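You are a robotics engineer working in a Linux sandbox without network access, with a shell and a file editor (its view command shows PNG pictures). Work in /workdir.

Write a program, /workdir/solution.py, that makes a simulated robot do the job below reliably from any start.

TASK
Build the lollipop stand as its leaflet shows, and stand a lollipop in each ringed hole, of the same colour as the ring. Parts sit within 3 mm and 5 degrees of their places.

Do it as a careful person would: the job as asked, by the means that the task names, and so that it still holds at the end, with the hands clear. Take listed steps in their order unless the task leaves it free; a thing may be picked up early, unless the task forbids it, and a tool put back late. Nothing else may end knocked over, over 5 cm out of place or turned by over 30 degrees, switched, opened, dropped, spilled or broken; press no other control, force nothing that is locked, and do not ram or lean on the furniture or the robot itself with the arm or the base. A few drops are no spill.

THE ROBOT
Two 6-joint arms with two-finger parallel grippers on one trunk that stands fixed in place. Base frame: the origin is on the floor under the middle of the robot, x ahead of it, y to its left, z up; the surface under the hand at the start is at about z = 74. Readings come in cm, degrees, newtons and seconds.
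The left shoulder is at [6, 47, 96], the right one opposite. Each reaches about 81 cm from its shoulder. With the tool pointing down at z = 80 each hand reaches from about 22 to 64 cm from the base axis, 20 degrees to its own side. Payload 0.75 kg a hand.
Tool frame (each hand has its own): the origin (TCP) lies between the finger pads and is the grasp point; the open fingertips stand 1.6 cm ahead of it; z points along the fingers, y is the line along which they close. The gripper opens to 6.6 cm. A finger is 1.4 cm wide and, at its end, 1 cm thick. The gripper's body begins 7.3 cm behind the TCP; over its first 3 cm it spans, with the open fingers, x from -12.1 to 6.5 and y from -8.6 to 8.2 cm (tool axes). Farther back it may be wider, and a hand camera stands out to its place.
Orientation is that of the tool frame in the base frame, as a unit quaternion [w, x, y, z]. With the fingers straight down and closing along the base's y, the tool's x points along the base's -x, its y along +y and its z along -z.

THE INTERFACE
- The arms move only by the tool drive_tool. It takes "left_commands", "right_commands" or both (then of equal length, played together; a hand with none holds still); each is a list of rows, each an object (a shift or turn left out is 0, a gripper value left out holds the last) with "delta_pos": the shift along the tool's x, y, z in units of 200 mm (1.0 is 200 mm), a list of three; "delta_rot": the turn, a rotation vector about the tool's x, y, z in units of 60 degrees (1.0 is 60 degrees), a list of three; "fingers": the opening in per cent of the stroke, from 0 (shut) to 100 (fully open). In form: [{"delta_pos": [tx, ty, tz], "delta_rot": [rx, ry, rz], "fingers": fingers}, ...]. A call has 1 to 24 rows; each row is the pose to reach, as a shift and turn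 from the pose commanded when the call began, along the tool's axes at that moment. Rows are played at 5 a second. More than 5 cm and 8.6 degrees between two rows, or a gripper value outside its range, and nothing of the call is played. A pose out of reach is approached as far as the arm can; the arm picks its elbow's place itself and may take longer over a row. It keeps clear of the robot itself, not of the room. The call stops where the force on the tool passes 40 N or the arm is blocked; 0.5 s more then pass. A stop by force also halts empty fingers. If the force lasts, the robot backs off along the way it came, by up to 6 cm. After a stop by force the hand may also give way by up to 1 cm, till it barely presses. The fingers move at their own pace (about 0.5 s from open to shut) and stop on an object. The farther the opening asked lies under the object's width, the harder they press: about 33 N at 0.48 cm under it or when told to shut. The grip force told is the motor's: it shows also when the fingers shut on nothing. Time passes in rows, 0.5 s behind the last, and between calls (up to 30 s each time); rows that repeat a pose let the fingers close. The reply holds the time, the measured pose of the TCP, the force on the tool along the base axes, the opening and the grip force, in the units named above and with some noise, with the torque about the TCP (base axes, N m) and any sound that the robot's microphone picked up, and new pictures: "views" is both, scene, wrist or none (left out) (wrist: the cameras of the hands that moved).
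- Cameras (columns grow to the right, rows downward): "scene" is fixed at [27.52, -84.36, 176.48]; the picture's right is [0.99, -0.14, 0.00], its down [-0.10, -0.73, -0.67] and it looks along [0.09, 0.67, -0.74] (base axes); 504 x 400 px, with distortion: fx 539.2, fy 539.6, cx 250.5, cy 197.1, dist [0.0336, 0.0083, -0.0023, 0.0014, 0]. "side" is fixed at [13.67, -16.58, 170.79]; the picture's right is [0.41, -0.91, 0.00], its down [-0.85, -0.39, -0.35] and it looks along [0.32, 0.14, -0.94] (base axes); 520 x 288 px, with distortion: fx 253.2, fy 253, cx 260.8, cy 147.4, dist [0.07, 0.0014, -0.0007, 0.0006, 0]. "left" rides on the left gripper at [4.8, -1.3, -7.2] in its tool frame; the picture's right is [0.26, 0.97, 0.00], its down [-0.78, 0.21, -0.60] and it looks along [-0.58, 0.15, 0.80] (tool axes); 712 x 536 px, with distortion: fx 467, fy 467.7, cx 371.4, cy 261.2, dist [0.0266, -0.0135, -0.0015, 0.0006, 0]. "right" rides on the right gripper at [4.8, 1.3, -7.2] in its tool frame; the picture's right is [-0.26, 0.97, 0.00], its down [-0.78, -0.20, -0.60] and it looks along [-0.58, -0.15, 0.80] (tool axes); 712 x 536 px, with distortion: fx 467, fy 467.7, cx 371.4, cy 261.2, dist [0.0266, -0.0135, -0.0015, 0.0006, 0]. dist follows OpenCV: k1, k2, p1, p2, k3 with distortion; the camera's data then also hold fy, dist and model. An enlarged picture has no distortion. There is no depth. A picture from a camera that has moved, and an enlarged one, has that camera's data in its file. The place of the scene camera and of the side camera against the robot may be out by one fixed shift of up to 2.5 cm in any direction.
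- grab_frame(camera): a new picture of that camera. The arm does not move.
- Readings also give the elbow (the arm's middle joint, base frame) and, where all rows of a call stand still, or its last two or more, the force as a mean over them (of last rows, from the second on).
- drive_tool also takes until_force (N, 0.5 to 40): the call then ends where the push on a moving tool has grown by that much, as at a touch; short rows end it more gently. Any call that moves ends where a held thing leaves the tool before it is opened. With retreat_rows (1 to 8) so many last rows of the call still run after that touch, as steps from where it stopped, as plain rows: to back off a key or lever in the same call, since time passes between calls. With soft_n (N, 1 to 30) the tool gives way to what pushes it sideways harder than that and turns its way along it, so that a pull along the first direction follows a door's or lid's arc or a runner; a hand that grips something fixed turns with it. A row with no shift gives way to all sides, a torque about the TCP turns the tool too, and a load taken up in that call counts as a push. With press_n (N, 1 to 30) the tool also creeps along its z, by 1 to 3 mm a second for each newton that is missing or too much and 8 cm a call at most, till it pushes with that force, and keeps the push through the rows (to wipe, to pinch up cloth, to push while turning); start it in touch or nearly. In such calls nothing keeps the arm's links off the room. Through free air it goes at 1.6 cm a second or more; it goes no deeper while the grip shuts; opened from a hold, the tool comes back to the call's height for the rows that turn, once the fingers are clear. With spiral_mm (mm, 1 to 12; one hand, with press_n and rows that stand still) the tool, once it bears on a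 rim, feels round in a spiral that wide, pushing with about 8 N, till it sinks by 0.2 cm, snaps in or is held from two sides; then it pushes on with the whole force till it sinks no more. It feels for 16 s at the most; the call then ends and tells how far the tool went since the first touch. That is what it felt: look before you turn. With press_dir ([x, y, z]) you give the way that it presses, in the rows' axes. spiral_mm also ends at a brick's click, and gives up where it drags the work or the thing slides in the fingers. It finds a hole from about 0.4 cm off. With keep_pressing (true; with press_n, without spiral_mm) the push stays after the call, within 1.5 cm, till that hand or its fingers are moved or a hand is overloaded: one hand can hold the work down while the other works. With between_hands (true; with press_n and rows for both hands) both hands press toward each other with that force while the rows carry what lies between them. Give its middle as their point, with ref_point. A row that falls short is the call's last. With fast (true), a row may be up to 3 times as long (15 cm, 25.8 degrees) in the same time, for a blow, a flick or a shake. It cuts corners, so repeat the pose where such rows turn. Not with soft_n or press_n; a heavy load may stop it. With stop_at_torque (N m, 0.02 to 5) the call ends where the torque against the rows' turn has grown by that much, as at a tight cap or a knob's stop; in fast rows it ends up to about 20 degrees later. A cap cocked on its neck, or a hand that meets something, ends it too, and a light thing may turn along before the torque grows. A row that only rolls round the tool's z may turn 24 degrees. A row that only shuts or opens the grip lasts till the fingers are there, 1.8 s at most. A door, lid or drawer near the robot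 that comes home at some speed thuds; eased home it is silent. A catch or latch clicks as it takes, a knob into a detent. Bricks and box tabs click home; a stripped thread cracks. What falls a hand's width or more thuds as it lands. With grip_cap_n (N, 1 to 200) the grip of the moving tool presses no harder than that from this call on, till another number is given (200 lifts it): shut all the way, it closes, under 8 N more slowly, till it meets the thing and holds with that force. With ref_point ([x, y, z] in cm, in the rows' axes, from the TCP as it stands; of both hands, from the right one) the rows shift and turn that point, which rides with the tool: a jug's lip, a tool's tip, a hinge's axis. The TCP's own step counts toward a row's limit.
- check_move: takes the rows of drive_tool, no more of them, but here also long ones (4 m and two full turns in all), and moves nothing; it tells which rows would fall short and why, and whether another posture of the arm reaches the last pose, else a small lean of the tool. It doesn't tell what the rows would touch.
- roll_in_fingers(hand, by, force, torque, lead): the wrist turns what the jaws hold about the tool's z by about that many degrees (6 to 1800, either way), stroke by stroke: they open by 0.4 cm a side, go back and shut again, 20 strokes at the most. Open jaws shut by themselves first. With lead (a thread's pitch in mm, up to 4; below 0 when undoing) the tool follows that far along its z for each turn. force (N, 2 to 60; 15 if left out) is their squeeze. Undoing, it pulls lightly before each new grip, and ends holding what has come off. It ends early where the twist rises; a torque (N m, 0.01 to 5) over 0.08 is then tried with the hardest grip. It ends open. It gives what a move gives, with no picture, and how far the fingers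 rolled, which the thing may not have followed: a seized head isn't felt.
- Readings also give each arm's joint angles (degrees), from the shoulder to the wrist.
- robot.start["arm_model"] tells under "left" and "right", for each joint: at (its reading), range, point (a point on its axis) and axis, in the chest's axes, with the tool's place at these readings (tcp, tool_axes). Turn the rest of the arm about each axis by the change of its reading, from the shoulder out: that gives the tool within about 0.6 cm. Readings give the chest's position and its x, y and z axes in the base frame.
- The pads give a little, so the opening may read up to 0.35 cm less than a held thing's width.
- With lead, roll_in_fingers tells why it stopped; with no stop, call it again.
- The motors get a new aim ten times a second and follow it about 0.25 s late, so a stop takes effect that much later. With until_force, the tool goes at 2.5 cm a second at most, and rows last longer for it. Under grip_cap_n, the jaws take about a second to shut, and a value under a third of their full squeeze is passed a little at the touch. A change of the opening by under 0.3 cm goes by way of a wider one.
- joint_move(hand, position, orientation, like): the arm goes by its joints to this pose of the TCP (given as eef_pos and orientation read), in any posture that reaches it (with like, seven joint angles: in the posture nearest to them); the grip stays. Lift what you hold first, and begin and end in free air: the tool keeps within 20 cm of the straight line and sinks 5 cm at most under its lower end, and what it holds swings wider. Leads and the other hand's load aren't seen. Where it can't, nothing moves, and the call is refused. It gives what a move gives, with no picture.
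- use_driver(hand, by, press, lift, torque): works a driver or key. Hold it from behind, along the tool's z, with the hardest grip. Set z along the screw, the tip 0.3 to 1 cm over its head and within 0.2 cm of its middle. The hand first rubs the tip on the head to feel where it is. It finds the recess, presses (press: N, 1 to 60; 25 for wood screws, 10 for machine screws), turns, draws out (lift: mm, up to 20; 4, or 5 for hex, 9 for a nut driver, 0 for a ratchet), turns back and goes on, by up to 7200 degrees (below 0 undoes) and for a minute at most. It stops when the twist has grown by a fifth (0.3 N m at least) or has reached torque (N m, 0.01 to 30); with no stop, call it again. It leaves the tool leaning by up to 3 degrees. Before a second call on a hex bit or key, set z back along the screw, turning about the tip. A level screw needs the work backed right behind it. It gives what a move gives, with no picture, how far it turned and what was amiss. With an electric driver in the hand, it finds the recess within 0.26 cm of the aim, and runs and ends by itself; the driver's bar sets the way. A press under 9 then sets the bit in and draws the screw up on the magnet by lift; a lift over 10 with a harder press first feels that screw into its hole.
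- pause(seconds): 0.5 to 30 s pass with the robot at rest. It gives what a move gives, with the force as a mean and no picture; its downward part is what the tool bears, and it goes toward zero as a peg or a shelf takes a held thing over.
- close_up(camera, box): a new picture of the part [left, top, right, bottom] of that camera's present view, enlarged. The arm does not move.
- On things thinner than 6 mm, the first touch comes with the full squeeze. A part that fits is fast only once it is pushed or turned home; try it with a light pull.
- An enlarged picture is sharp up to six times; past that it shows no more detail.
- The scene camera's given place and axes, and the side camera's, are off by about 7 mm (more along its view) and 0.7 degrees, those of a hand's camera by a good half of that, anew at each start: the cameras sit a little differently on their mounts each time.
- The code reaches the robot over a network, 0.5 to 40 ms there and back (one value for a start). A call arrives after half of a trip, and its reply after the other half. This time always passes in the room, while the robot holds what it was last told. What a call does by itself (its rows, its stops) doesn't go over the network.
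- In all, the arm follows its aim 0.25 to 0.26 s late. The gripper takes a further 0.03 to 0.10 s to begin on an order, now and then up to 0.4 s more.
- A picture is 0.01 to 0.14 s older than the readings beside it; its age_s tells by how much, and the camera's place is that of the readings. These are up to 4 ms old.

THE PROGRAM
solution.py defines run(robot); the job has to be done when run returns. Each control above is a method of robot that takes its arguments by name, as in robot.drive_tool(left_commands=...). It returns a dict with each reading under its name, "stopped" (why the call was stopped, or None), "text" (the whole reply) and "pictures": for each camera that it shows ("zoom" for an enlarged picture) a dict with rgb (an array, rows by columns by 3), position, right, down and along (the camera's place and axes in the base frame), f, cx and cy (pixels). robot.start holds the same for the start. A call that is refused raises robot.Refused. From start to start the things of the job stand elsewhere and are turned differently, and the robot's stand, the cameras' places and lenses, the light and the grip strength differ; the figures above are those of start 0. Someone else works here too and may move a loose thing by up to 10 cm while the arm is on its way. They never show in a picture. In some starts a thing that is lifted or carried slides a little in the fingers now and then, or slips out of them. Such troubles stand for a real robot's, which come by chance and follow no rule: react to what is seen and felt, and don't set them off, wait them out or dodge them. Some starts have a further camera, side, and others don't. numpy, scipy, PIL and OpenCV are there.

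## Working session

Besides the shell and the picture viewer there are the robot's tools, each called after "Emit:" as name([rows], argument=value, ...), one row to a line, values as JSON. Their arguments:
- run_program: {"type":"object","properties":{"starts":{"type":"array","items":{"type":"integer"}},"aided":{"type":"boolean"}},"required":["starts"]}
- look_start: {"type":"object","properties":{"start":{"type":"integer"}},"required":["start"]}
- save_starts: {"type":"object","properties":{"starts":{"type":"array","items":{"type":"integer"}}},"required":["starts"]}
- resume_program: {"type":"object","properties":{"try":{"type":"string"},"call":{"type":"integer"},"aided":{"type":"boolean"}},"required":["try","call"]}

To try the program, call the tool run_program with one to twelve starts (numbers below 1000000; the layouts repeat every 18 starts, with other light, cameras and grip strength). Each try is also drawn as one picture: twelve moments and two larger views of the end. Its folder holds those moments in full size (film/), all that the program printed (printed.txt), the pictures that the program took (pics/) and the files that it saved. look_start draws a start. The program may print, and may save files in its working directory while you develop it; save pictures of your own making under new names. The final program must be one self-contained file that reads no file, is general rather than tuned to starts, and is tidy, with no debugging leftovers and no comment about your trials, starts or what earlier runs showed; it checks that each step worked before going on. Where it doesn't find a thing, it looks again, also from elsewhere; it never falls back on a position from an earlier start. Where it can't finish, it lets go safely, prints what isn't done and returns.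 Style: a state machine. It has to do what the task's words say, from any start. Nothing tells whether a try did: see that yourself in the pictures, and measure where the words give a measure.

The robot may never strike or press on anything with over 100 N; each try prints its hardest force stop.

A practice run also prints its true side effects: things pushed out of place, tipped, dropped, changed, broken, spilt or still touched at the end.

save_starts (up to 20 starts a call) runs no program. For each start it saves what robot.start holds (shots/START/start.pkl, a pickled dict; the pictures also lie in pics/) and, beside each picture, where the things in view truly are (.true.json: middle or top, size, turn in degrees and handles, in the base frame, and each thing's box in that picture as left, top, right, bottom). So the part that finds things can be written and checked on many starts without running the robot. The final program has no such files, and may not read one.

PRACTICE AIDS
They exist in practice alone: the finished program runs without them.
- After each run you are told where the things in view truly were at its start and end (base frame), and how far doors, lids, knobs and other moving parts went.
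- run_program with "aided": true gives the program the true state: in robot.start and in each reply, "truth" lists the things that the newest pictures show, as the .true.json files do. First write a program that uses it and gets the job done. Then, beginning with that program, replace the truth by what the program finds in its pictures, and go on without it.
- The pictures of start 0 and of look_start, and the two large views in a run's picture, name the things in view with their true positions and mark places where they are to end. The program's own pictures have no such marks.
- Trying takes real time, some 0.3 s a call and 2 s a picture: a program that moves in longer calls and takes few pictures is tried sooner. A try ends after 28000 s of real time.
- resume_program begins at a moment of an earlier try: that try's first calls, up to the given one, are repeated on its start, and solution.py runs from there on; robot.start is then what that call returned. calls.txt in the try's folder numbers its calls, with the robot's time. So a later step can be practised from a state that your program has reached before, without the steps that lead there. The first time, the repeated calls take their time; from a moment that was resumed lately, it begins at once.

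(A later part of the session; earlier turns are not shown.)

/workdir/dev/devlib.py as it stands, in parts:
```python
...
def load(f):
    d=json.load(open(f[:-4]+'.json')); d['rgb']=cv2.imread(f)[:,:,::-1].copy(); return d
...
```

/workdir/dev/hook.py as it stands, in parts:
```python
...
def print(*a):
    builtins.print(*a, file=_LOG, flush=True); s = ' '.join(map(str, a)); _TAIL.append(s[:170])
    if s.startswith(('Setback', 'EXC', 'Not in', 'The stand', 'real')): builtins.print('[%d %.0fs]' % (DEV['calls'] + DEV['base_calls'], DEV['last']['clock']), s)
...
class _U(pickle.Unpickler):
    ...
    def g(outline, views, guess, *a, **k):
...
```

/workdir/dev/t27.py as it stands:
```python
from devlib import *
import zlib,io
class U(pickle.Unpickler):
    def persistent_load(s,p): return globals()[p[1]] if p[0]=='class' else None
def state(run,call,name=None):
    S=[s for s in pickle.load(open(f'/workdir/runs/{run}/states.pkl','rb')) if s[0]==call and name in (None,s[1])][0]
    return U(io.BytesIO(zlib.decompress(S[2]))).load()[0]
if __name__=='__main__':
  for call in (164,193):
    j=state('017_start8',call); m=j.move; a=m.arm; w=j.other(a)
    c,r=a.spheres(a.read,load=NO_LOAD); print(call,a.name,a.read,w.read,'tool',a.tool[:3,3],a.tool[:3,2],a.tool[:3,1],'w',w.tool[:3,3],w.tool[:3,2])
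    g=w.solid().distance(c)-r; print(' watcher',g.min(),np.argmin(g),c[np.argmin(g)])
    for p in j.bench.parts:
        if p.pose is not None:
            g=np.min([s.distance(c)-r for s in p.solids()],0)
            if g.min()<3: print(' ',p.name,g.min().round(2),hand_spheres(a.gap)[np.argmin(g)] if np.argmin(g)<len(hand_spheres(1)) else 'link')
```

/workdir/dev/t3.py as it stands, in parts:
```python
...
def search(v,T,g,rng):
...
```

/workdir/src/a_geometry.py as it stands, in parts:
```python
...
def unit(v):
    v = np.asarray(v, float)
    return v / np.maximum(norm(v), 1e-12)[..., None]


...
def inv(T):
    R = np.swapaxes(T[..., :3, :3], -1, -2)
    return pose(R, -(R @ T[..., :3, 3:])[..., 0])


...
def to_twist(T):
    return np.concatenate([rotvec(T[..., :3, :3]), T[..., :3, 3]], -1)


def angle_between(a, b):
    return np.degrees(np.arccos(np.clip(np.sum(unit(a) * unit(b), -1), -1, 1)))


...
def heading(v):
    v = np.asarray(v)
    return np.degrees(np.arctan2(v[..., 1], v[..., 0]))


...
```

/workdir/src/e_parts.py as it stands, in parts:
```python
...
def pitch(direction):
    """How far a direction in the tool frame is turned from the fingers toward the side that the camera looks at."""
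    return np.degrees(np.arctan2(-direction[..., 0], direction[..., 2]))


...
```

Emit:
run_program(starts=[154,155,156,157,158,159,160,161])

```text
start 154: the program ran to its end; ended at 844 s after 352 calls; force stops 0; side effects: none; picture: runs/042_start154/film.png
truly, at the start (base frame, cm): stand post middle [51.8, -26.5, 79.5], turned -83.0 degrees; stand post middle [52.7, -33.4, 79.5], turned -83.0 degrees; stand shelf middle [38.6, -15.1, 74.9], turned 87.0 degrees; lollipop sign middle [61.4, -28.8, 80.7], turned -83.0 degrees; purple lollipop middle [65.0, 23.6, 74.9], turned -130.0 degrees; blue lollipop middle [36.9, 23.6, 74.9], turned -27.0 degrees; pink lollipop middle [42.5, 9.5, 74.9], turned -72.0 degrees; red lollipop middle [50.4, 29.2, 74.9], turned 158.0 degrees; yellow lollipop middle [62.9, -14.5, 74.9], turned -120.0 degrees; green lollipop middle [41.6, 4.8, 74.9], turned -13.0 degrees; orange lollipop middle [62.1, 29.9, 74.9], turned -96.0 degrees; brown lollipop middle [48.4, 14.7, 78.8], turned -129.0 degrees; green toffee middle [42.3, -69.0, 75.2], turned 99.0 degrees; purple toffee middle [41.5, -62.7, 75.2], turned 168.0 degrees; lollipop holder middle [51.8, 18.0, 75.0], turned -90.0 degrees; green toffee middle [43.5, -58.1, 75.2], turned -106.0 degrees
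truly, at the end (base frame, cm): stand post middle [55.3, -12.1, 80.1], turned -94.0 degrees; stand post middle [55.3, 5.1, 80.1], turned -35.0 degrees; stand shelf middle [55.3, -3.5, 84.5], turned -90.0 degrees; lollipop sign middle [56.6, -3.4, 90.1], turned -90.0 degrees; purple lollipop middle [54.8, 1.5, 88.4], turned 92.0 degrees; blue lollipop middle [54.5, -3.1, 88.4], turned 82.0 degrees; pink lollipop middle [54.2, -8.5, 88.4], turned 71.0 degrees; red lollipop middle [48.3, 4.1, 79.2], turned 76.0 degrees; yellow lollipop middle [48.3, -0.9, 79.2], turned 91.0 degrees; green lollipop middle [48.3, -6.1, 79.2], turned 88.0 degrees; orange lollipop middle [48.3, -11.2, 79.2], turned 59.0 degrees; green toffee middle [42.1, -53.1, 75.2], turned 77.0 degrees; purple toffee middle [42.0, -48.0, 75.2], turned 172.0 degrees; green toffee middle [43.5, -58.1, 75.2], turned -106.0 degrees; folded orange t-shirt middle [52.0, 44.5, 77.1], turned -89.0 degrees; green toffee middle [43.5, -42.5, 75.2], turned -89.0 degrees
[116 287s] Setback: the shelf is not where it was.
[352 844s] The stand is built and filled.
filled 11
[352 844s] real 918 s, cpu 63 s

start 155: the program ran to its end; ended at 646 s after 246 calls; force stops 0; side effects: lo sign is still touched; picture: runs/042_start155/film.png
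truly, at the start (base frame, cm): stand post middle [47.8, -25.3, 79.5], turned -92.0 degrees; stand post middle [47.6, -32.3, 79.5], turned -92.0 degrees; stand shelf middle [35.4, -14.2, 74.9], turned -92.0 degrees; lollipop sign middle [57.0, -29.0, 80.7], turned -92.0 degrees; purple lollipop middle [45.2, 28.1, 74.9], turned -78.0 degrees; blue lollipop middle [68.9, 21.0, 74.9], turned 73.0 degrees; pink lollipop middle [33.2, 9.0, 74.9], turned -178.0 degrees; red lollipop middle [58.2, -12.2, 74.9], turned -47.0 degrees; yellow lollipop middle [36.5, 21.3, 74.9], turned 72.0 degrees; green lollipop middle [31.7, 23.5, 74.9], turned -110.0 degrees; orange lollipop middle [58.0, -5.2, 74.9], turned 103.0 degrees; brown lollipop middle [43.4, 9.7, 78.8], turned -129.0 degrees; lollipop holder middle [46.8, 13.0, 75.0], turned -90.0 degrees; purple toffee middle [36.5, -67.7, 75.2], turned 168.0 degrees; green toffee middle [37.3, -74.0, 75.2], turned 99.0 degrees; green toffee middle [38.5, -63.1, 75.2], turned -106.0 degrees
truly, at the end (base frame, cm): stand post middle [34.1, -4.9, 75.0], turned 28.0 degrees; stand post middle [45.6, 6.2, 77.0], turned 10.0 degrees; stand shelf middle [54.9, 7.4, 76.9], turned -80.0 degrees; lollipop sign middle [51.7, -8.7, 92.5], turned -91.0 degrees; purple lollipop middle [45.2, 28.1, 74.9], turned -78.0 degrees; blue lollipop middle [30.4, 0.2, 74.9], turned -12.0 degrees; pink lollipop middle [37.0, -31.3, 74.9], turned 69.0 degrees; red lollipop middle [39.2, -39.6, 74.9], turned -134.0 degrees; yellow lollipop middle [57.5, 26.1, 74.9], turned -66.0 degrees; green lollipop middle [31.9, 24.1, 74.9], turned -115.0 degrees; orange lollipop middle [31.8, -36.7, 74.9], turned 8.0 degrees; brown lollipop middle [44.3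, 9.6, 78.8], turned -128.0 degrees; stand base middle [46.8, -8.5, 75.3], turned -90.0 degrees; lollipop holder middle [47.3, 13.0, 75.0], turned -90.0 degrees; parts holder middle [52.9, -22.9, 76.8], turned -75.0 degrees; lollipop leaflet middle [73.2, -8.5, 87.3], turned -90.0 degrees
[182 468s] Setback: the shelf is not where it was.
[190 490s] Setback: the shelf is not where it was.
[198 513s] Setback: the shelf is not where it was.
[206 535s] Setback: the shelf is not where it was.
[214 557s] Setback: the shelf is not where it was.
[222 579s] Setback: the shelf is not where it was.
[230 601s] Setback: the shelf is not where it was.
[238 624s] Setback: the shelf is not where it was.
[246 646s] Setback: the shelf is not where it was.
filled 3
[246 646s] real 718 s, cpu 44 s

start 156: the program ran to its end; ended at 903 s after 389 calls; force stops 0; side effects: none; picture: runs/042_start156/film.png
truly, at the start (base frame, cm): stand post middle [41.1, -16.9, 79.5], turned -123.0 degrees; stand post middle [37.3, -22.8, 79.5], turned -123.0 degrees; stand shelf middle [31.6, 0.0, 74.9], turned -94.0 degrees; lollipop sign middle [47.0, -24.8, 80.7], turned -123.0 degrees; purple lollipop middle [31.5, 21.5, 74.9], turned -142.0 degrees; blue lollipop middle [57.0, 33.0, 74.9], turned -50.0 degrees; pink lollipop middle [34.6, 31.4, 74.9], turned -77.0 degrees; red lollipop middle [42.4, 33.1, 74.9], turned 72.0 degrees; yellow lollipop middle [69.1, 29.3, 74.9], turned 118.0 degrees; green lollipop middle [57.7, -1.5, 74.9], turned -142.0 degrees; orange lollipop middle [31.0, 15.4, 74.9], turned -138.0 degrees; brown lollipop middle [43.4, 19.7, 78.8], turned -129.0 degrees; lollipop holder middle [46.8, 23.0, 75.0], turned -90.0 degrees; folded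 orange t-shirt middle [47.0, 49.5, 77.1], turned -89.0 degrees; folded orange t-shirt middle [47.3, 49.9, 75.0], turned -91.0 degrees; stand base middle [46.8, 1.5, 75.3], turned -90.0 degrees
truly, at the end (base frame, cm): stand post middle [50.3, -7.1, 80.1], turned -72.0 degrees; stand post middle [50.3, 10.1, 80.1], turned -52.0 degrees; stand shelf middle [50.2, 1.5, 84.5], turned -90.0 degrees; lollipop sign middle [51.5, 1.6, 90.1], turned -90.0 degrees; purple lollipop middle [49.2, 6.7, 88.4], turned 70.0 degrees; blue lollipop middle [49.1, 1.5, 88.4], turned 91.0 degrees; pink lollipop middle [49.6, -3.2, 88.4], turned 80.0 degrees; red lollipop middle [42.9, 9.0, 79.2], turned 107.0 degrees; yellow lollipop middle [42.9, 4.1, 79.2], turned 57.0 degrees; green lollipop middle [43.3, -1.0, 79.2], turned 69.0 degrees; orange lollipop middle [43.1, -6.0, 79.2], turned 63.0 degrees; folded orange t-shirt middle [47.0, 49.5, 77.1], turned -89.0 degrees; green toffee middle [38.5, -53.1, 75.2], turned -106.0 degrees; green toffee middle [37.1, -48.1, 75.2], turned 77.0 degrees; purple toffee middle [36.5, -57.7, 75.2], turned 168.0 degrees; purple toffee middle [37.0, -43.0, 75.2], turned 172.0 degrees
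[176 417s] Setback: something holds up the left hand.
[309 718s] Setback: the tip of the red lollipop is not to be seen.
[319 741s] Setback: the tip of the red lollipop is not to be seen.
[329 761s] Setback: the tip of the red lollipop is not to be seen.
[339 781s] Setback: the tip of the red lollipop is not to be seen.
[389 903s] The stand is built and filled.
filled 11
[389 903s] real 1010 s, cpu 65 s

start 157: the program ran to its end; ended at 788 s after 327 calls; force stops 0; side effects: none; picture: runs/042_start157/film.png
truly, at the start (base frame, cm): stand post middle [33.6, -30.5, 79.5], turned -70.0 degrees; stand post middle [36.0, -37.1, 79.5], turned -70.0 degrees; stand shelf middle [35.3, -4.7, 74.9], turned -94.0 degrees; lollipop sign middle [43.5, -30.7, 80.7], turned -70.0 degrees; purple lollipop middle [60.1, 7.2, 75.3], turned -59.0 degrees; blue lollipop middle [36.5, 23.0, 74.9], turned 81.0 degrees; pink lollipop middle [30.9, 13.3, 74.9], turned -12.0 degrees; red lollipop middle [46.6, 24.4, 74.9], turned -19.0 degrees; yellow lollipop middle [64.4, 17.5, 74.9], turned 104.0 degrees; green lollipop middle [63.5, 26.7, 74.9], turned 164.0 degrees; orange lollipop middle [30.6, 24.2, 74.9], turned 40.0 degrees; brown lollipop middle [43.4, 9.7, 78.8], turned -129.0 degrees; lollipop holder middle [46.8, 13.0, 75.0], turned -90.0 degrees; stand base middle [46.8, -8.5, 75.3], turned -90.0 degrees; folded orange t-shirt middle [47.0, 39.5, 77.1], turned -89.0 degrees; folded orange t-shirt middle [47.3, 39.9, 75.0], turned -91.0 degrees
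truly, at the end (base frame, cm): stand post middle [50.3, -17.1, 80.1], turned -50.0 degrees; stand post middle [50.3, 0.1, 80.1], turned 49.0 degrees; stand shelf middle [50.2, -8.5, 84.5], turned -90.0 degrees; lollipop sign middle [51.9, -8.4, 90.1], turned -90.0 degrees; purple lollipop middle [49.3, -3.2, 88.4], turned 78.0 degrees; blue lollipop middle [49.1, -8.4, 88.4], turned 72.0 degrees; pink lollipop middle [49.8, -13.4, 88.4], turned 87.0 degrees; red lollipop middle [43.2, -1.1, 79.2], turned 75.0 degrees; yellow lollipop middle [43.1, -6.0, 79.2], turned 56.0 degrees; green lollipop middle [43.2, -11.0, 79.2], turned 79.0 degrees; orange lollipop middle [43.3, -16.0, 79.2], turned 50.0 degrees; purple toffee middle [37.0, -53.0, 75.2], turned 172.0 degrees; green toffee middle [38.5, -47.5, 75.2], turned -89.0 degrees; green toffee middle [37.1, -58.1, 75.2], turned 77.0 degrees; folded orange t-shirt middle [47.0, 39.5, 77.1], turned -89.0 degrees; green toffee middle [44.5, -53.7, 75.2], turned -96.0 degrees
[327 788s] The stand is built and filled.
filled 11
[327 788s] real 861 s, cpu 58 s

start 158: the program ran to its end; ended at 500 s after 207 calls; force stops 0; side effects: lo blue on the floor; picture: runs/042_start158/film.png
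truly, at the start (base frame, cm): stand post middle [40.3, -27.0, 79.5], turned -109.0 degrees; stand post middle [37.9, -33.6, 79.5], turned -109.0 degrees; stand shelf middle [30.3, -9.5, 74.9], turned -90.0 degrees; lollipop sign middle [47.8, -33.3, 80.7], turned -109.0 degrees; purple lollipop middle [46.8, 20.4, 74.9], turned 113.0 degrees; blue lollipop middle [37.1, -3.1, 74.9], turned -24.0 degrees; pink lollipop middle [58.6, 0.1, 74.9], turned -175.0 degrees; red lollipop middle [71.6, 18.6, 74.9], turned -158.0 degrees; yellow lollipop middle [42.9, 24.1, 74.9], turned -92.0 degrees; green lollipop middle [30.7, 9.8, 74.9], turned 178.0 degrees; orange lollipop middle [58.4, -4.6, 74.9], turned 71.0 degrees; brown lollipop middle [43.4, 9.7, 78.8], turned -129.0 degrees; lollipop holder middle [46.8, 13.0, 75.0], turned -90.0 degrees; stand base middle [46.8, -8.5, 75.3], turned -90.0 degrees; parts holder middle [43.4, -31.7, 75.0], turned -109.0 degrees; folded orange t-shirt middle [47.0, 39.5, 77.1], turned -89.0 degrees
truly, at the end (base frame, cm): stand post middle [50.3, 0.1, 80.1], turned -32.0 degrees; stand post middle [50.3, -17.1, 80.1], turned -18.0 degrees; stand shelf middle [50.3, -8.5, 84.5], turned -90.0 degrees; lollipop sign middle [52.2, -8.5, 90.1], turned -90.0 degrees; purple lollipop middle [46.8, 20.4, 74.9], turned 113.0 degrees; blue lollipop middle [9.6, -32.8, 0.9], turned 177.0 degrees; pink lollipop middle [49.7, -13.8, 88.4], turned 64.0 degrees; red lollipop middle [65.2, 30.6, 74.9], turned -77.0 degrees; yellow lollipop middle [42.9, 24.1, 74.9], turned -92.0 degrees; green lollipop middle [30.7, 9.8, 74.9], turned 178.0 degrees; orange lollipop middle [33.8, -24.6, 74.9], turned -29.0 degrees; folded orange t-shirt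 middle [47.0, 39.5, 77.1], turned -89.0 degrees; folded orange t-shirt middle [47.3, 39.9, 75.0], turned -91.0 degrees; parts holder middle [38.1, -9.3, 76.9], turned -91.0 degrees; stand base middle [46.8, -8.5, 75.3], turned -90.0 degrees; brown lollipop middle [43.4, 9.7, 78.8], turned -129.0 degrees
[149 375s] Setback: the shelf is not where it was.
[191 468s] Setback: the blue lollipop is not where it was.
[195 475s] Setback: the base is not where it was.
[197 479s] Setback: the base is not where it was.
[199 483s] Setback: the base is not where it was.
[201 488s] Setback: the base is not where it was.
[203 492s] Setback: the base is not where it was.
[205 496s] Setback: the base is not where it was.
[207 500s] Setback: the base is not where it was.
filled 5
[207 500s] real 636 s, cpu 37 s

start 159: the program ran to its end; ended at 766 s after 323 calls; force stops 0; side effects: none; picture: runs/042_start159/film.png
truly, at the start (base frame, cm): stand post middle [43.8, -29.1, 79.5], turned -82.0 degrees; stand post middle [44.8, -36.1, 79.5], turned -82.0 degrees; stand shelf middle [34.1, -18.8, 74.9], turned 77.0 degrees; lollipop sign middle [53.5, -31.3, 80.7], turned -82.0 degrees; purple lollipop middle [52.9, 22.9, 74.9], turned 115.0 degrees; blue lollipop middle [33.2, 0.9, 74.9], turned -27.0 degrees; pink lollipop middle [34.8, 22.6, 74.9], turned -105.0 degrees; red lollipop middle [41.3, 23.3, 74.9], turned 76.0 degrees; yellow lollipop middle [58.3, -12.0, 74.9], turned 144.0 degrees; green lollipop middle [65.3, 17.8, 74.9], turned 142.0 degrees; orange lollipop middle [30.7, 20.6, 74.9], turned -93.0 degrees; brown lollipop middle [43.4, 9.7, 78.8], turned -129.0 degrees; lollipop holder middle [46.8, 13.0, 75.0], turned -90.0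 degrees; stand base middle [46.8, -8.5, 75.3], turned -90.0 degrees; parts holder middle [48.8, -32.0, 75.0], turned -82.0 degrees; folded orange t-shirt middle [47.0, 39.5, 77.1], turned -89.0 degrees
truly, at the end (base frame, cm): stand post middle [50.3, 0.1, 80.1], turned -15.0 degrees; stand post middle [50.3, -17.1, 80.1], turned 168.0 degrees; stand shelf middle [50.3, -8.5, 84.5], turned -90.0 degrees; lollipop sign middle [51.5, -8.4, 90.1], turned -90.0 degrees; purple lollipop middle [49.7, -3.3, 88.4], turned 81.0 degrees; blue lollipop middle [49.2, -8.7, 88.4], turned 92.0 degrees; pink lollipop middle [49.1, -13.4, 88.4], turned 89.0 degrees; red lollipop middle [43.0, -1.0, 79.2], turned 72.0 degrees; yellow lollipop middle [43.0, -6.2, 79.2], turned 78.0 degrees; green lollipop middle [43.3, -11.2, 79.2], turned 56.0 degrees; orange lollipop middle [42.9, -15.9, 79.2], turned 48.0 degrees; purple toffee middle [37.0, -53.0, 75.2], turned 172.0 degrees; green toffee middle [38.5, -47.5, 75.2], turned -89.0 degrees; green toffee middle [37.1, -58.1, 75.2], turned 77.0 degrees; green toffee middle [44.5, -53.7, 75.2], turned -96.0 degrees; folded orange t-shirt middle [47.0, 39.5, 77.1], turned -89.0 degrees
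[323 766s] The stand is built and filled.
filled 11
[323 766s] real 919 s, cpu 53 s

start 160: the program ran to its end; ended at 659 s after 275 calls; force stops 0; side effects: lo orange is still touched; picture: runs/042_start160/film.png
truly, at the start (base frame, cm): stand post middle [42.8, -26.9, 79.5], turned -98.0 degrees; stand post middle [41.9, -33.9, 79.5], turned -98.0 degrees; stand shelf middle [32.8, -11.0, 74.9], turned -96.0 degrees; lollipop sign middle [51.5, -31.7, 80.7], turned -98.0 degrees; purple lollipop middle [59.2, -6.9, 75.0], turned -90.0 degrees; blue lollipop middle [31.3, 21.2, 74.9], turned -45.0 degrees; pink lollipop middle [45.3, 24.4, 74.9], turned -160.0 degrees; red lollipop middle [31.4, 7.2, 74.9], turned -33.0 degrees; yellow lollipop middle [52.6, 24.2, 74.9], turned -146.0 degrees; green lollipop middle [58.7, -16.2, 74.9], turned 162.0 degrees; orange lollipop middle [66.0, 22.7, 74.9], turned -142.0 degrees; brown lollipop middle [43.4, 9.7, 78.8], turned -129.0 degrees; stand base middle [46.8, -8.5, 75.3], turned -90.0 degrees; lollipop holder middle [46.8, 13.0, 75.0], turned -90.0 degrees; parts holder middle [46.8, -31.0, 75.0], turned -98.0 degrees; folded orange t-shirt middle [47.0, 39.5, 77.1], turned -89.0 degrees
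truly, at the end (base frame, cm): stand post middle [50.3, -17.1, 80.1], turned 34.0 degrees; stand post middle [50.3, 0.1, 80.1], turned -101.0 degrees; stand shelf middle [50.3, -8.5, 84.5], turned -90.0 degrees; lollipop sign middle [52.2, -8.4, 90.1], turned -90.0 degrees; purple lollipop middle [49.3, -3.7, 88.4], turned 111.0 degrees; blue lollipop middle [49.3, -8.2, 88.4], turned 48.0 degrees; pink lollipop middle [49.8, -13.7, 88.4], turned 69.0 degrees; red lollipop middle [31.4, 7.2, 74.9], turned -33.0 degrees; yellow lollipop middle [52.6, 24.2, 74.9], turned -146.0 degrees; green lollipop middle [30.1, -40.5, 74.9], turned -171.0 degrees; orange lollipop middle [35.1, -7.7, 78.8], turned -173.0 degrees; parts holder middle [35.8, -9.2, 76.5], turned -90.0 degrees; stand base middle [46.8, -8.5, 75.3], turned -90.0 degrees; brown lollipop middle [43.4, 9.7, 78.8], turned -129.0 degrees; lollipop holder middle [46.8, 13.0, 75.0], turned -90.0 degrees; purple toffee middle [37.0, -53.0, 75.2], turned 172.0 degrees
[111 286s] Setback: the right arm stopped (stopped in row 8 (right hand): the held thing left the tool; the commanded pose is now the measured one).
[163 410s] Setback: the shelf is not where it was.
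[171 432s] Setback: the shelf is not where it was.
[257 624s] Setback: the base is not where it was.
[260 630s] Setback: the base is not where it was.
[263 635s] Setback: the base is not where it was.
[266 640s] Setback: the base is not where it was.
[271 653s] Setback: something holds up the left hand.
[275 659s] Setback: something holds up the left hand.
filled 7
[275 659s] real 860 s, cpu 51 s

start 161: the program ran to its end; ended at 1026 s after 424 calls; force stops 0; side effects: none; picture: runs/042_start161/film.png
truly, at the start (base frame, cm): stand post middle [45.3, -26.0, 79.5], turned -91.0 degrees; stand post middle [45.2, -33.0, 79.5], turned -91.0 degrees; stand shelf middle [32.3, -9.8, 74.9], turned -97.0 degrees; lollipop sign middle [54.5, -29.6, 80.7], turned -91.0 degrees; purple lollipop middle [68.1, 22.9, 74.9], turned 35.0 degrees; blue lollipop middle [43.1, 23.4, 74.9], turned -116.0 degrees; pink lollipop middle [57.0, -7.3, 74.9], turned 158.0 degrees; red lollipop middle [43.4, 24.9, 75.2], turned -160.0 degrees; yellow lollipop middle [34.1, 24.5, 74.9], turned -107.0 degrees; green lollipop middle [57.2, -13.0, 74.9], turned -39.0 degrees; orange lollipop middle [54.3, 8.4, 74.9], turned 165.0 degrees; brown lollipop middle [38.0, 8.8, 78.8], turned -129.0 degrees; purple toffee middle [36.5, -67.7, 75.2], turned 168.0 degrees; green toffee middle [37.3, -74.0, 75.2], turned 99.0 degrees; green toffee middle [38.5, -63.1, 75.2], turned -106.0 degrees; purple toffee middle [45.3, -72.7, 75.2], turned -83.0 degrees
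truly, at the end (base frame, cm): stand post middle [50.3, -17.1, 80.1], turned 50.0 degrees; stand post middle [50.3, 0.1, 80.1], turned -31.0 degrees; stand shelf middle [50.3, -8.5, 84.5], turned -90.0 degrees; lollipop sign middle [52.0, -8.4, 90.1], turned -90.0 degrees; purple lollipop middle [49.3, -3.2, 88.4], turned 83.0 degrees; blue lollipop middle [49.2, -8.8, 88.4], turned 126.0 degrees; pink lollipop middle [49.8, -13.7, 88.4], turned 86.0 degrees; red lollipop middle [43.1, -1.0, 79.2], turned 164.0 degrees; yellow lollipop middle [43.3, -6.0, 79.2], turned 75.0 degrees; green lollipop middle [42.9, -10.8, 79.2], turned 75.0 degrees; orange lollipop middle [43.1, -16.0, 79.2], turned 56.0 degrees; purple toffee middle [37.0, -53.0, 75.2], turned 172.0 degrees; green toffee middle [38.5, -47.5, 75.2], turned -89.0 degrees; green toffee middle [37.1, -58.1, 75.2], turned 77.0 degrees; green toffee middle [44.5, -53.7, 75.2], turned -96.0 degrees; purple toffee middle [46.4, -49.0, 75.2], turned -11.0 degrees
[81 210s] Setback: the orange lollipop is not where it was.
[108 284s] Setback: the orange lollipop is not where it was.
[424 1026s] The stand is built and filled.
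filled 11
[424 1026s] real 1178 s, cpu 86 s
```

```bash
cd /workdir; for s in 155 158 160; do echo == $s; grep -A22 "approach ('sign'" runs/042_start$s/log.txt | head -24 | cut -c1-200; done; cat dev/fv.py | head -40
```

```text
== 155
[170 435s] approach ('sign', 'right', 0.5, 'seat', 'h0')
     fit46 sign turn [-0.1  1.2  0.5] move [-0.2   0.04  0.01] foot 24/24 side 60/60 tab 2/28 top 32/32
     fit47 sign turn [-0.4 -0.   0.1] move [ 0.04  0.19 -0.01] foot 24/24 side 16/40 tab 28/28 top 29/29
[175 451s] grasp 
     miss [-0.09  0.09 -0.15] F [-0.4, 0.2, 1.2]
     gap 0.22
     fit48 sign turn [ 1.5 -0.8  0.8] move [0.21 0.13 0.13] foot 11/12 side 0/9 tab 5/6 top 10/15
[179 458s] carry 
[180 461s] line_up 
     fit49 sign turn [-0.5  0.1 -0.2] move [-0.08 -0.01 -0.02] foot 0/12 side 0/10 tab 0/7 top 11/14
     fit50 shelf turn [-0.  -0.  -0.2] move [-0.07 -0.17  0.02] blue 0/36 pink 0/36 purple 0/36 rim 12/100
Setback: the shelf is not where it was.
[182 468s] recover 
[183 470s] regain 
     fit51 base turn [ 0. -0.  0.] move [ 0.03  0.07 -0.  ] green 72/72 orange 72/72 red 72/72 rim 143/170 yellow 72/72
     fit52 sign turn [0.1 0.  0. ] move [ 0.01 -0.    0.02] foot 0/12 side 0/10 tab 0/7 top 11/14
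[187 482s] carry 
[188 483s] line_up 
     fit53 sign turn [-0.4 -0.  -0.1] move [-0.03  0.   -0.05] foot 0/12 side 0/11 tab 0/7 top 10/15
     fit54 shelf turn [-0.   0.  -0.1] move [-0.2  -0.32  0.04] blue 0/36 pink 0/36 purple 0/36 rim 15/100
Setback: the shelf is not where it was.
[190 490s] recover 
[191 492s] regain 
== 158
[137 341s] approach ('sign', 'right', 0.5, 'seat', 'h0')
     fit42 sign turn [-0.3  1.2  1.4] move [-0.24 -0.13 -0.15] foot 24/24 side 60/60 tab 3/28 top 32/32
     fit43 sign turn [-0.3  0.1  0. ] move [-0.05 -0.01 -0.01] foot 24/24 side 30/47 tab 24/28 top 32/32
[142 358s] grasp 
     miss [-0.03  0.02 -0.  ] F [-2.4, -0.2, 1.8]
     gap 0.21
     fit44 sign turn [-0.8 -0.4 -0.1] move [-0.12  0.06 -0.08] foot 11/12 side 3/18 tab 0/3 top 11/11
[146 365s] carry 
[147 368s] line_up 
     fit45 sign turn [0.1 0.  0.1] move [-0.02 -0.    0.03] foot 11/11 side 12/18 top 12/12
     fit46 shelf turn [-0.  -0.  -0.6] move [0.86 0.01 0.05] blue 0/36 pink 0/36 purple 0/36 rim 16/97
Setback: the shelf is not where it was.
[149 375s] recover 
[150 377s] regain 
     fit47 base turn [-0.   0.   0.1] move [ 0.02  0.04 -0.  ] green 34/72 orange 31/72 red 72/72 rim 142/170 yellow 71/72
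     fit48 sign turn [ 2.5 -0.2  0.2] move [0.12 0.04 0.35] foot 11/12 side 13/18 tab 1/1 top 12/19
  !! 154 heard thud
[154 388s] carry 
[155 389s] line_up 
     fit49 sign turn [-2.4 -0.  -0.4] move [-0.27 -0.01 -0.3 ] foot 0/12 side 9/19 tab 0/5 top 14/15
     fit50 shelf turn [ 0.  -0.   0.1] move [ 0.01 -0.11  0.09] blue 36/36 pink 36/36 purple 36/36 rim 60/100
     fit51 shelf turn [ 0. -0. -0.] move [0.03 0.08 0.05] blue 36/36 pink 36/36 purple 36/36 rim 53/91
     fit52 sign turn [0.2 0.5 0.2] move [ 0.22 -0.12 -0.19] foot 33/48 side 108/116 tab 49/56 top 44/74
== 160
[153 382s] approach ('sign', 'right', 0.6, 'seat', 'h0')
     fit43 sign turn [ 0.1 -0.1 -0.1] move [-0.04  0.06 -0.05] foot 24/24 side 60/60 tab 3/28 top 31/31
     fit44 sign turn [-0.3  0.1  0. ] move [ 0.03 -0.02 -0.02] foot 24/24 side 32/47 tab 24/28 top 31/31
[157 394s] grasp 
     miss [ 0.09 -0.05  0.08] F [-0.2, 0.2, 1.7]
     gap 0.17
     fit45 sign turn [-0.3 -0.5  0.2] move [-0.02  0.07 -0.07] foot 8/9 side 5/18 top 11/11
[160 400s] carry 
[161 403s] line_up 
     fit46 sign turn [-0.   0.1  0.1] move [-0.02 -0.02  0.01] foot 8/8 side 10/18 top 12/13
     fit47 shelf turn [-0.  -0.   1.3] move [0.18 0.14 0.  ] blue 0/36 pink 0/36 purple 0/36 rim 11/100
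Setback: the shelf is not where it was.
[163 410s] recover 
[164 412s] regain 
     fit48 base turn [-0.  -0.  -0.1] move [-0.    0.02 -0.  ] green 46/72 orange 46/72 red 72/72 rim 143/170 yellow 57/72
     fit49 sign turn [ 0.2 -0.3  0.1] move [0.02 0.04 0.02] foot 8/8 side 13/18 top 12/12
[168 424s] carry 
[169 425s] line_up 
     fit50 sign turn [-0.2  0.3 -0.1] move [-0.01 -0.05 -0.02] foot 8/8 side 13/18 top 12/13
     fit51 shelf turn [ 0.  -0.  -0.9] move [ 0.18  0.21 -0.  ] blue 0/36 pink 0/36 purple 0/36 rim 13/100
Setback: the shelf is not where it was.
[171 432s] recover 
[172 434s] regain 
"""fv.py COLS WIDTH run:index[,index..][:z] ...  shows fits (z = crop to the part)"""
from devlib import *
def part_of(f):
    k=f['kind']; return Lollipop(f['name'].split()[0]) if k=='Lollipop' else globals()[k](f['name'])
def show(run,idx,zoom):
    F=pickle.load(open(f'/workdir/runs/{run}/fits.pkl','rb')); V={d['id']:d for d in run_views(run)}; out=[]
    for i in idx:
        f=F[i]
        for vid,at in f['views']:
            v=open_view(V[vid]); v.at=at; same=[g for g in F if any(x[0]==vid for x in g['views'])]; sc=2 if zoom else 1
            im=None
            for g in same:
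                v.at=[x[1] for x in g['views'] if x[0]==vid][0]; im=draw(v,part_of(g).outline,g['pose'],im,scale=sc)
            if zoom:
                P=part_of(f); uv=v.project(apply(f['pose'],np.vstack([e.points for e in P.outline((inv(f['pose'])@v.at)[:3,3])])))
                lo=np.clip(uv.min(0)-40,0,[712,536]); hi=np.clip(uv.max(0)+40,0,[712,536]); im=im[int(lo[1])*sc:int(hi[1])*sc,int(lo[0])*sc:int(hi[0])*sc].copy()
            cv2.putText(im,f"{i%len(F)} c{f['call']} {f['state']}",(4,18),0,0.7,(0,255,255),2); out.append(im)
    return out
if __name__=='__main__':
    if len(sys.argv)==2:
        for i,f in enumerate(pickle.load(open(f'/workdir/runs/{sys.argv[1]}/fits.pkl','rb'))): print(i,f['call'],f['state'],f['name'],end='; ')
        sys.exit()
    ims=[]
    for a in sys.argv[3:]:
        p=a.split(':'); ims+=show(p[0],[int(x) for x in p[1].split(',')],len(p)>2)
    mont(ims,'/workdir/v/m.png',int(sys.argv[1]),int(sys.argv[2]))
```

View /workdir/runs/042_start158/film.png

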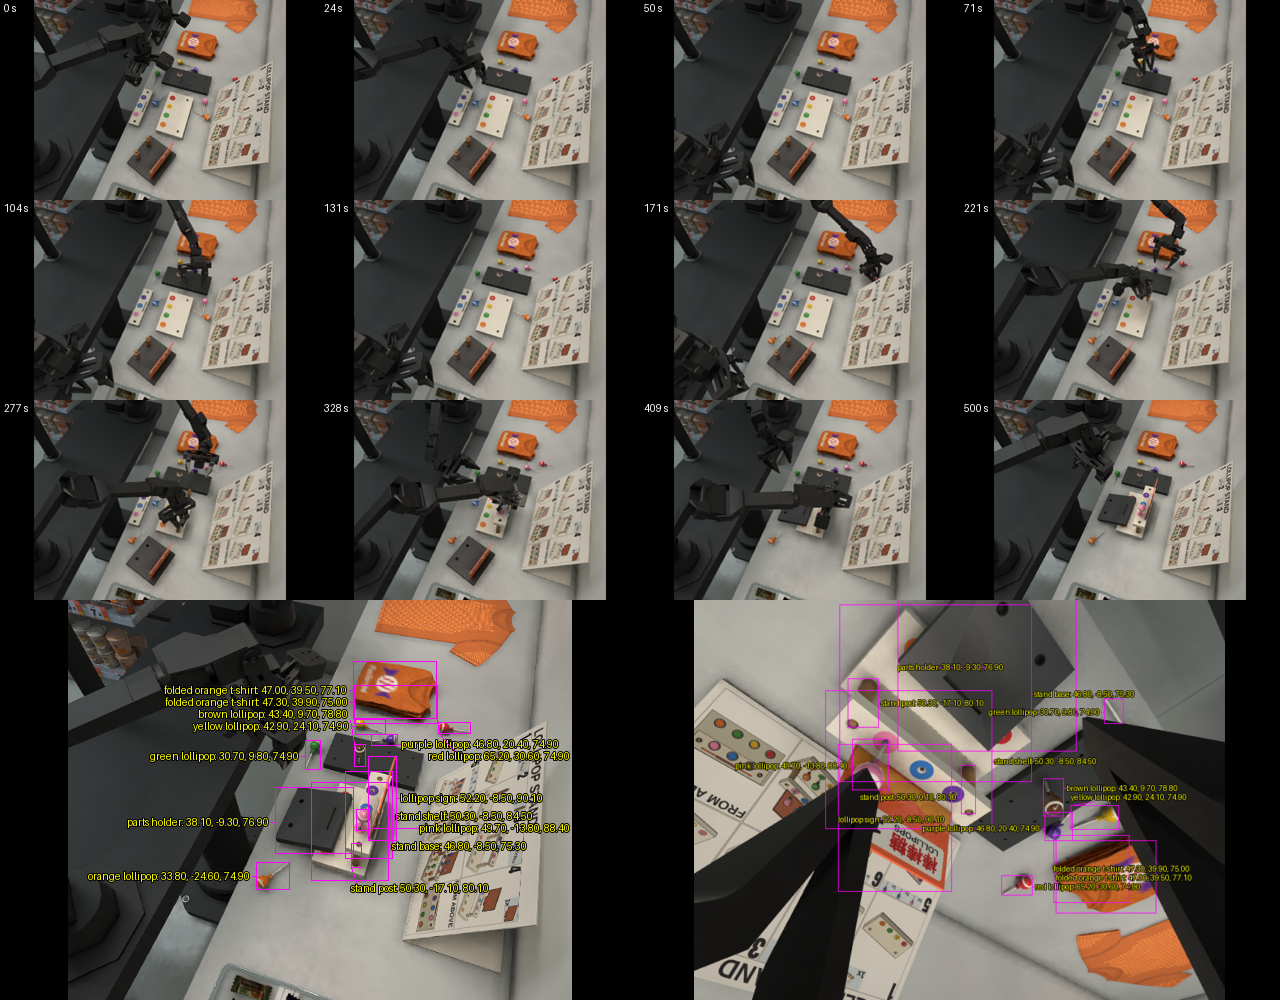

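```bash
cd /workdir/dev; rm -f ../v/m.png; for s in 154 155 156 157 158 159 160 161; do grep -A7 "approach ('sign'" ../runs/042_start$s/log.txt | head -7 | grep fit | tail -1; done; python3 fv.py 3 470 042_start155:47,48 042_start158:44 042_start160:44,45 042_start157:46
```

```text
     fit51 sign turn [-1.   0.2 -0. ] move [-0.21 -0.   -0.05] foot 7/12 side 0/10 tab 1/1 top 9/10
     fit48 sign turn [ 1.5 -0.8  0.8] move [0.21 0.13 0.13] foot 11/12 side 0/9 tab 5/6 top 10/15
     fit42 sign turn [ 0.2 -0.6  0.4] move [ 0.06  0.05 -0.04] foot 6/12 side 0/8 tab 1/1 top 10/10
     fit45 sign turn [ 0.1 -0.3  0.1] move [0.01 0.05 0.02] foot 4/8 side 0/17 top 12/12
     fit44 sign turn [-0.8 -0.4 -0.1] move [-0.12  0.06 -0.08] foot 11/12 side 3/18 tab 0/3 top 11/11
     fit42 sign turn [-0.4 -0.  -0.1] move [-0.07  0.02 -0.01] foot 8/11 side 5/15 top 9/10
     fit45 sign turn [-0.3 -0.5  0.2] move [-0.02  0.07 -0.07] foot 8/9 side 5/18 top 11/11
     fit54 sign turn [ 0.1 -0.3  0. ] move [ 0.06  0.   -0.04] foot 6/9 side 6/13 top 12/12
```

View /workdir/v/m.png

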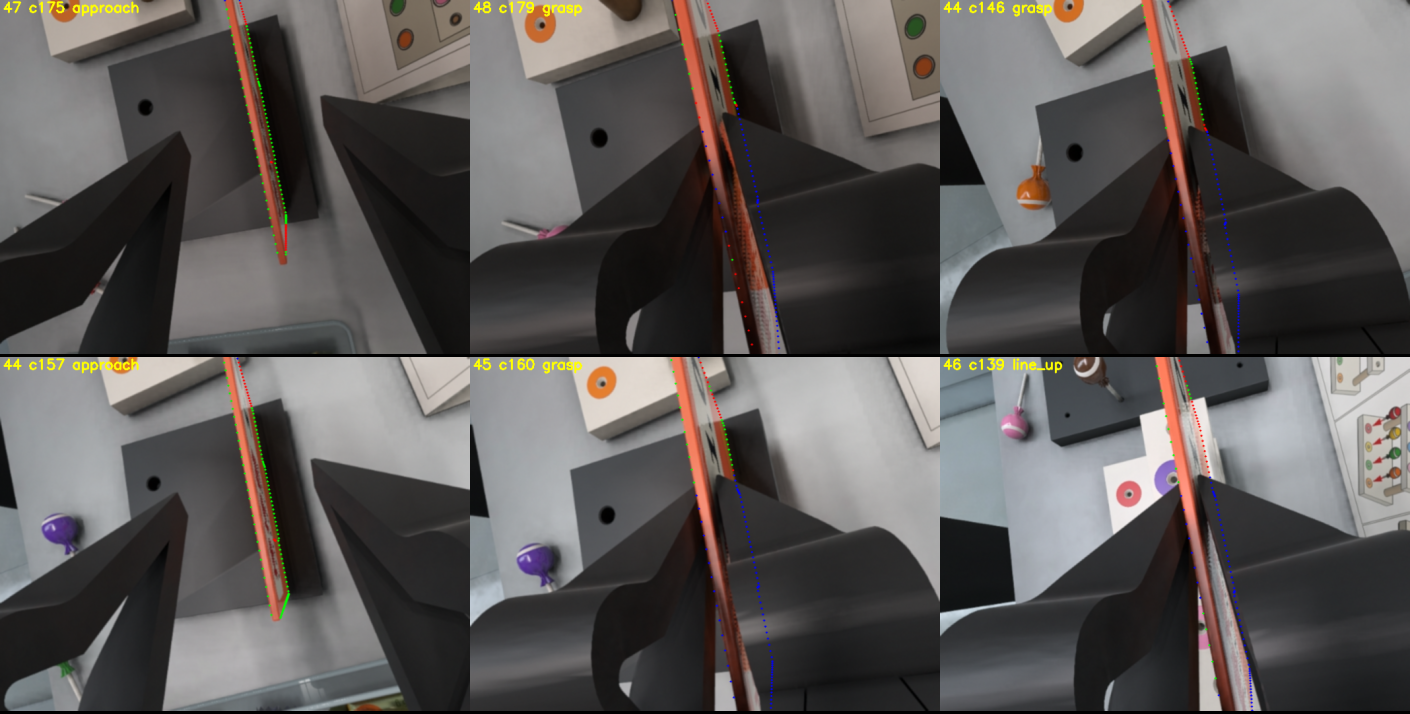

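```bash
cd /workdir/dev; cat > t73.py <<'EOF'
from t27 import *
import re
for run in sorted(glob.glob('/workdir/runs/0[234]*')):
    try: F=pickle.load(open(run+'/fits.pkl','rb'))
    except Exception: continue
    fs=[i for i,f in enumerate(F) if f['name']=='sign' and f['state']=='grasp']
    if not fs: continue
    i=fs[0]; a,b,g=F[i-2],F[i-1],F[i]
    log=open(run+'/log.txt').read()
    m=re.search(r"approach \('sign'.*\n(?:.*\n){1,8}? +miss (.*) F (.*)\n",log)
    L=lambda T:90-angle_between(T[:3,2],T[:3,0]*[1,1,0])
    L=lambda T:np.degrees(T[:3,2]@unit(T[:3,0]*[1,1,0]))
    print(run[14:],'lean map %.1f close %.1f head %.0f'%(L(a['guess']),L(a['pose']),heading(a['pose'][:3,0])),'last',to_twist(inv(b['guess'])@b['pose'])[[1,3]],m and m[1],'pitch %.0f'%pitch(-g['guess'][:3,2]))
EOF
python3 t73.py
```

```text
020_start52 lean map -0.0 close -0.5 head 1 last [ 1.25 -0.29] None pitch 176
021_start55 lean map 0.0 close -0.3 head -1 last [ 1.22 -0.24] [-0.05  0.07  0.05] pitch 48
021_start57 lean map -0.0 close -0.0 head 0 last [ 0.98 -0.12] [-0.05  0.05  0.01] pitch 32
021_start62 lean map 0.0 close -0.4 head 0 last [ 1.14 -0.06] [-0.   -0.09 -0.09] pitch 36
021_start70 lean map 0.0 close -0.5 head 0 last [ 1.07 -0.41] [-0.03  0.02  0.15] pitch 40
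022_start56 lean map 0.0 close -0.1 head 1 last [-0.03  0.02] [ 0.07 -0.07  0.08] pitch 40
022_start59 lean map 0.0 close -0.2 head -0 last [ 0.75 -0.17] [-0.11  0.05 -0.04] pitch 48
022_start73 lean map -0.0 close -0.2 head -0 last [ 0.97 -0.14] [ 0.04  0.05 -0.04] pitch 48
022_start75 lean map -0.0 close 0.1 head 0 last [ 1.08 -0.13] [ 0.01  0.03 -0.01] pitch 32
022_start80 lean map 0.0 close -0.1 head 0 last [ 1.15 -0.18] [ 0.17  0.03 -0.01] pitch 40
022_start88 lean map -0.0 close 0.1 head 0 last [ 1.2  -0.25] [0.14 0.05 0.02] pitch 40
025_start90 lean map 1.7 close 3.3 head 7 last [-0.17 -0.05] [0.02 0.03 0.09] pitch 44
025_start92 lean map 1.7 close 1.8 head -4 last [ 0.2  -0.08] [ 0.09 -0.08  0.09] pitch 40
025_start94 lean map 2.1 close 3.5 head -24 last [-0. -0.] [ 0.06  0.03 -0.04] pitch 32
025_start96 lean map 3.2 close 3.6 head 22 last [-0.17  0.02] [ 0.02 -0.06  0.07] pitch 52
025_start97 lean map 1.7 close 3.0 head -4 last [-0.14  0.11] [-0.02  0.08  0.1 ] pitch 52
025_start99 lean map 2.2 close 3.4 head -8 last [-0.  0.] [-0.07 -0.03 -0.14] pitch 44
030_start121 lean map 2.1 close 3.3 head 20 last [0.12 0.  ] [-0.03  0.04  0.03] pitch 40
030_start125 lean map 1.9 close 3.2 head -1 last [ 0.06 -0.  ] [ 0.12 -0.13  0.01] pitch 40
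031_start118 lean map 1.3 close 2.5 head 8 last [-0.18 -0.08] [ 0.07 -0.08  0.01] pitch 48
031_start119 lean map 2.0 close 2.8 head -2 last [-0.02 -0.  ] [-0.09 -0.07  0.09] pitch 36
031_start120 lean map 2.1 close 3.0 head -31 last [ 0.22 -0.02] [-0.04 -0.12 -0.14] pitch 52
031_start122 lean map 2.4 close 3.3 head -19 last [-0.09  0.07] [-0.03  0.03  0.04] pitch 40
031_start123 lean map 2.1 close 3.4 head 8 last [-0.16  0.05] [-0.    0.01  0.04] pitch 40
031_start124 lean map 2.2 close 3.4 head -7 last [0.05 0.03] [-0.    0.03  0.12] pitch 40
032_start126 lean map 1.7 close 3.3 head 8 last [-0.04 -0.  ] [0.01 0.03 0.05] pitch 44
032_start128 lean map 2.0 close 3.3 head -5 last [ 1.41 -0.24] [ 0.06 -0.15  0.06] pitch 40
032_start129 lean map 2.3 close 3.5 head -14 last [ 1.38 -0.2 ] [-0.1  0.1  0.1] pitch 32
032_start130 lean map 2.3 close 3.5 head -24 last [ 0.86 -0.13] [-0.05  0.04 -0.05] pitch 32
032_start135 lean map 2.1 close 3.3 head -7 last [ 1.33 -0.23] [0.13 0.06 0.01] pitch 44
033_start145 lean map 2.2 close 2.9 head 14 last [0.14 0.01] [0.06 0.09 0.1 ] pitch 48
033_start147 lean map 1.8 close 3.4 head -13 last [-0.11  0.05] [-0.04 -0.05 -0.16] pitch 32
033_start148 lean map 2.2 close 3.3 head -24 last [ 0.16 -0.01] [-0.09 -0.07 -0.06] pitch 32
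033_start149 lean map 2.4 close 3.3 head -4 last [ 0.08 -0.05] [0.02 0.03 0.  ] pitch 48
033_start150 lean map 3.5 close 3.5 head 22 last [-0.06  0.02] [-0.03 -0.02  0.06] pitch 48
033_start151 lean map 2.1 close 3.3 head -5 last [-0.08  0.06] [-0.08 -0.1   0.03] pitch 48
033_start152 lean map 3.4 close 3.5 head 2 last [-0.05  0.  ] [-0.05  0.04  0.  ] pitch 36
033_start153 lean map 1.8 close 3.3 head -9 last [0.03 0.05] [-0.07  0.04 -0.07] pitch 44
042_start154 lean map 3.4 close 3.2 head 8 last [0.58 0.  ] [ 0.03  0.1  -0.07] pitch 48
042_start155 lean map 2.2 close 3.4 head -1 last [-0.04  0.04] [-0.09  0.09 -0.15] pitch 36
042_start156 lean map 2.2 close 3.1 head -31 last [ 0.27 -0.05] [-0.05  0.04 -0.03] pitch 48
042_start157 lean map 2.1 close 3.3 head 20 last [0.07 0.  ] [0.01 0.02 0.15] pitch 44
042_start158 lean map 2.1 close 3.3 head -18 last [ 0.12 -0.05] [-0.03  0.02 -0.  ] pitch 40
042_start159 lean map 2.1 close 3.2 head 9 last [0.22 0.02] [0.03 0.02 0.07] pitch 40
042_start160 lean map 3.4 close 3.3 head -7 last [0.13 0.04] [ 0.09 -0.05  0.08] pitch 44
042_start161 lean map 1.9 close 3.3 head 0 last [0.09 0.04] [ 0.01 -0.11  0.08] pitch 40
```

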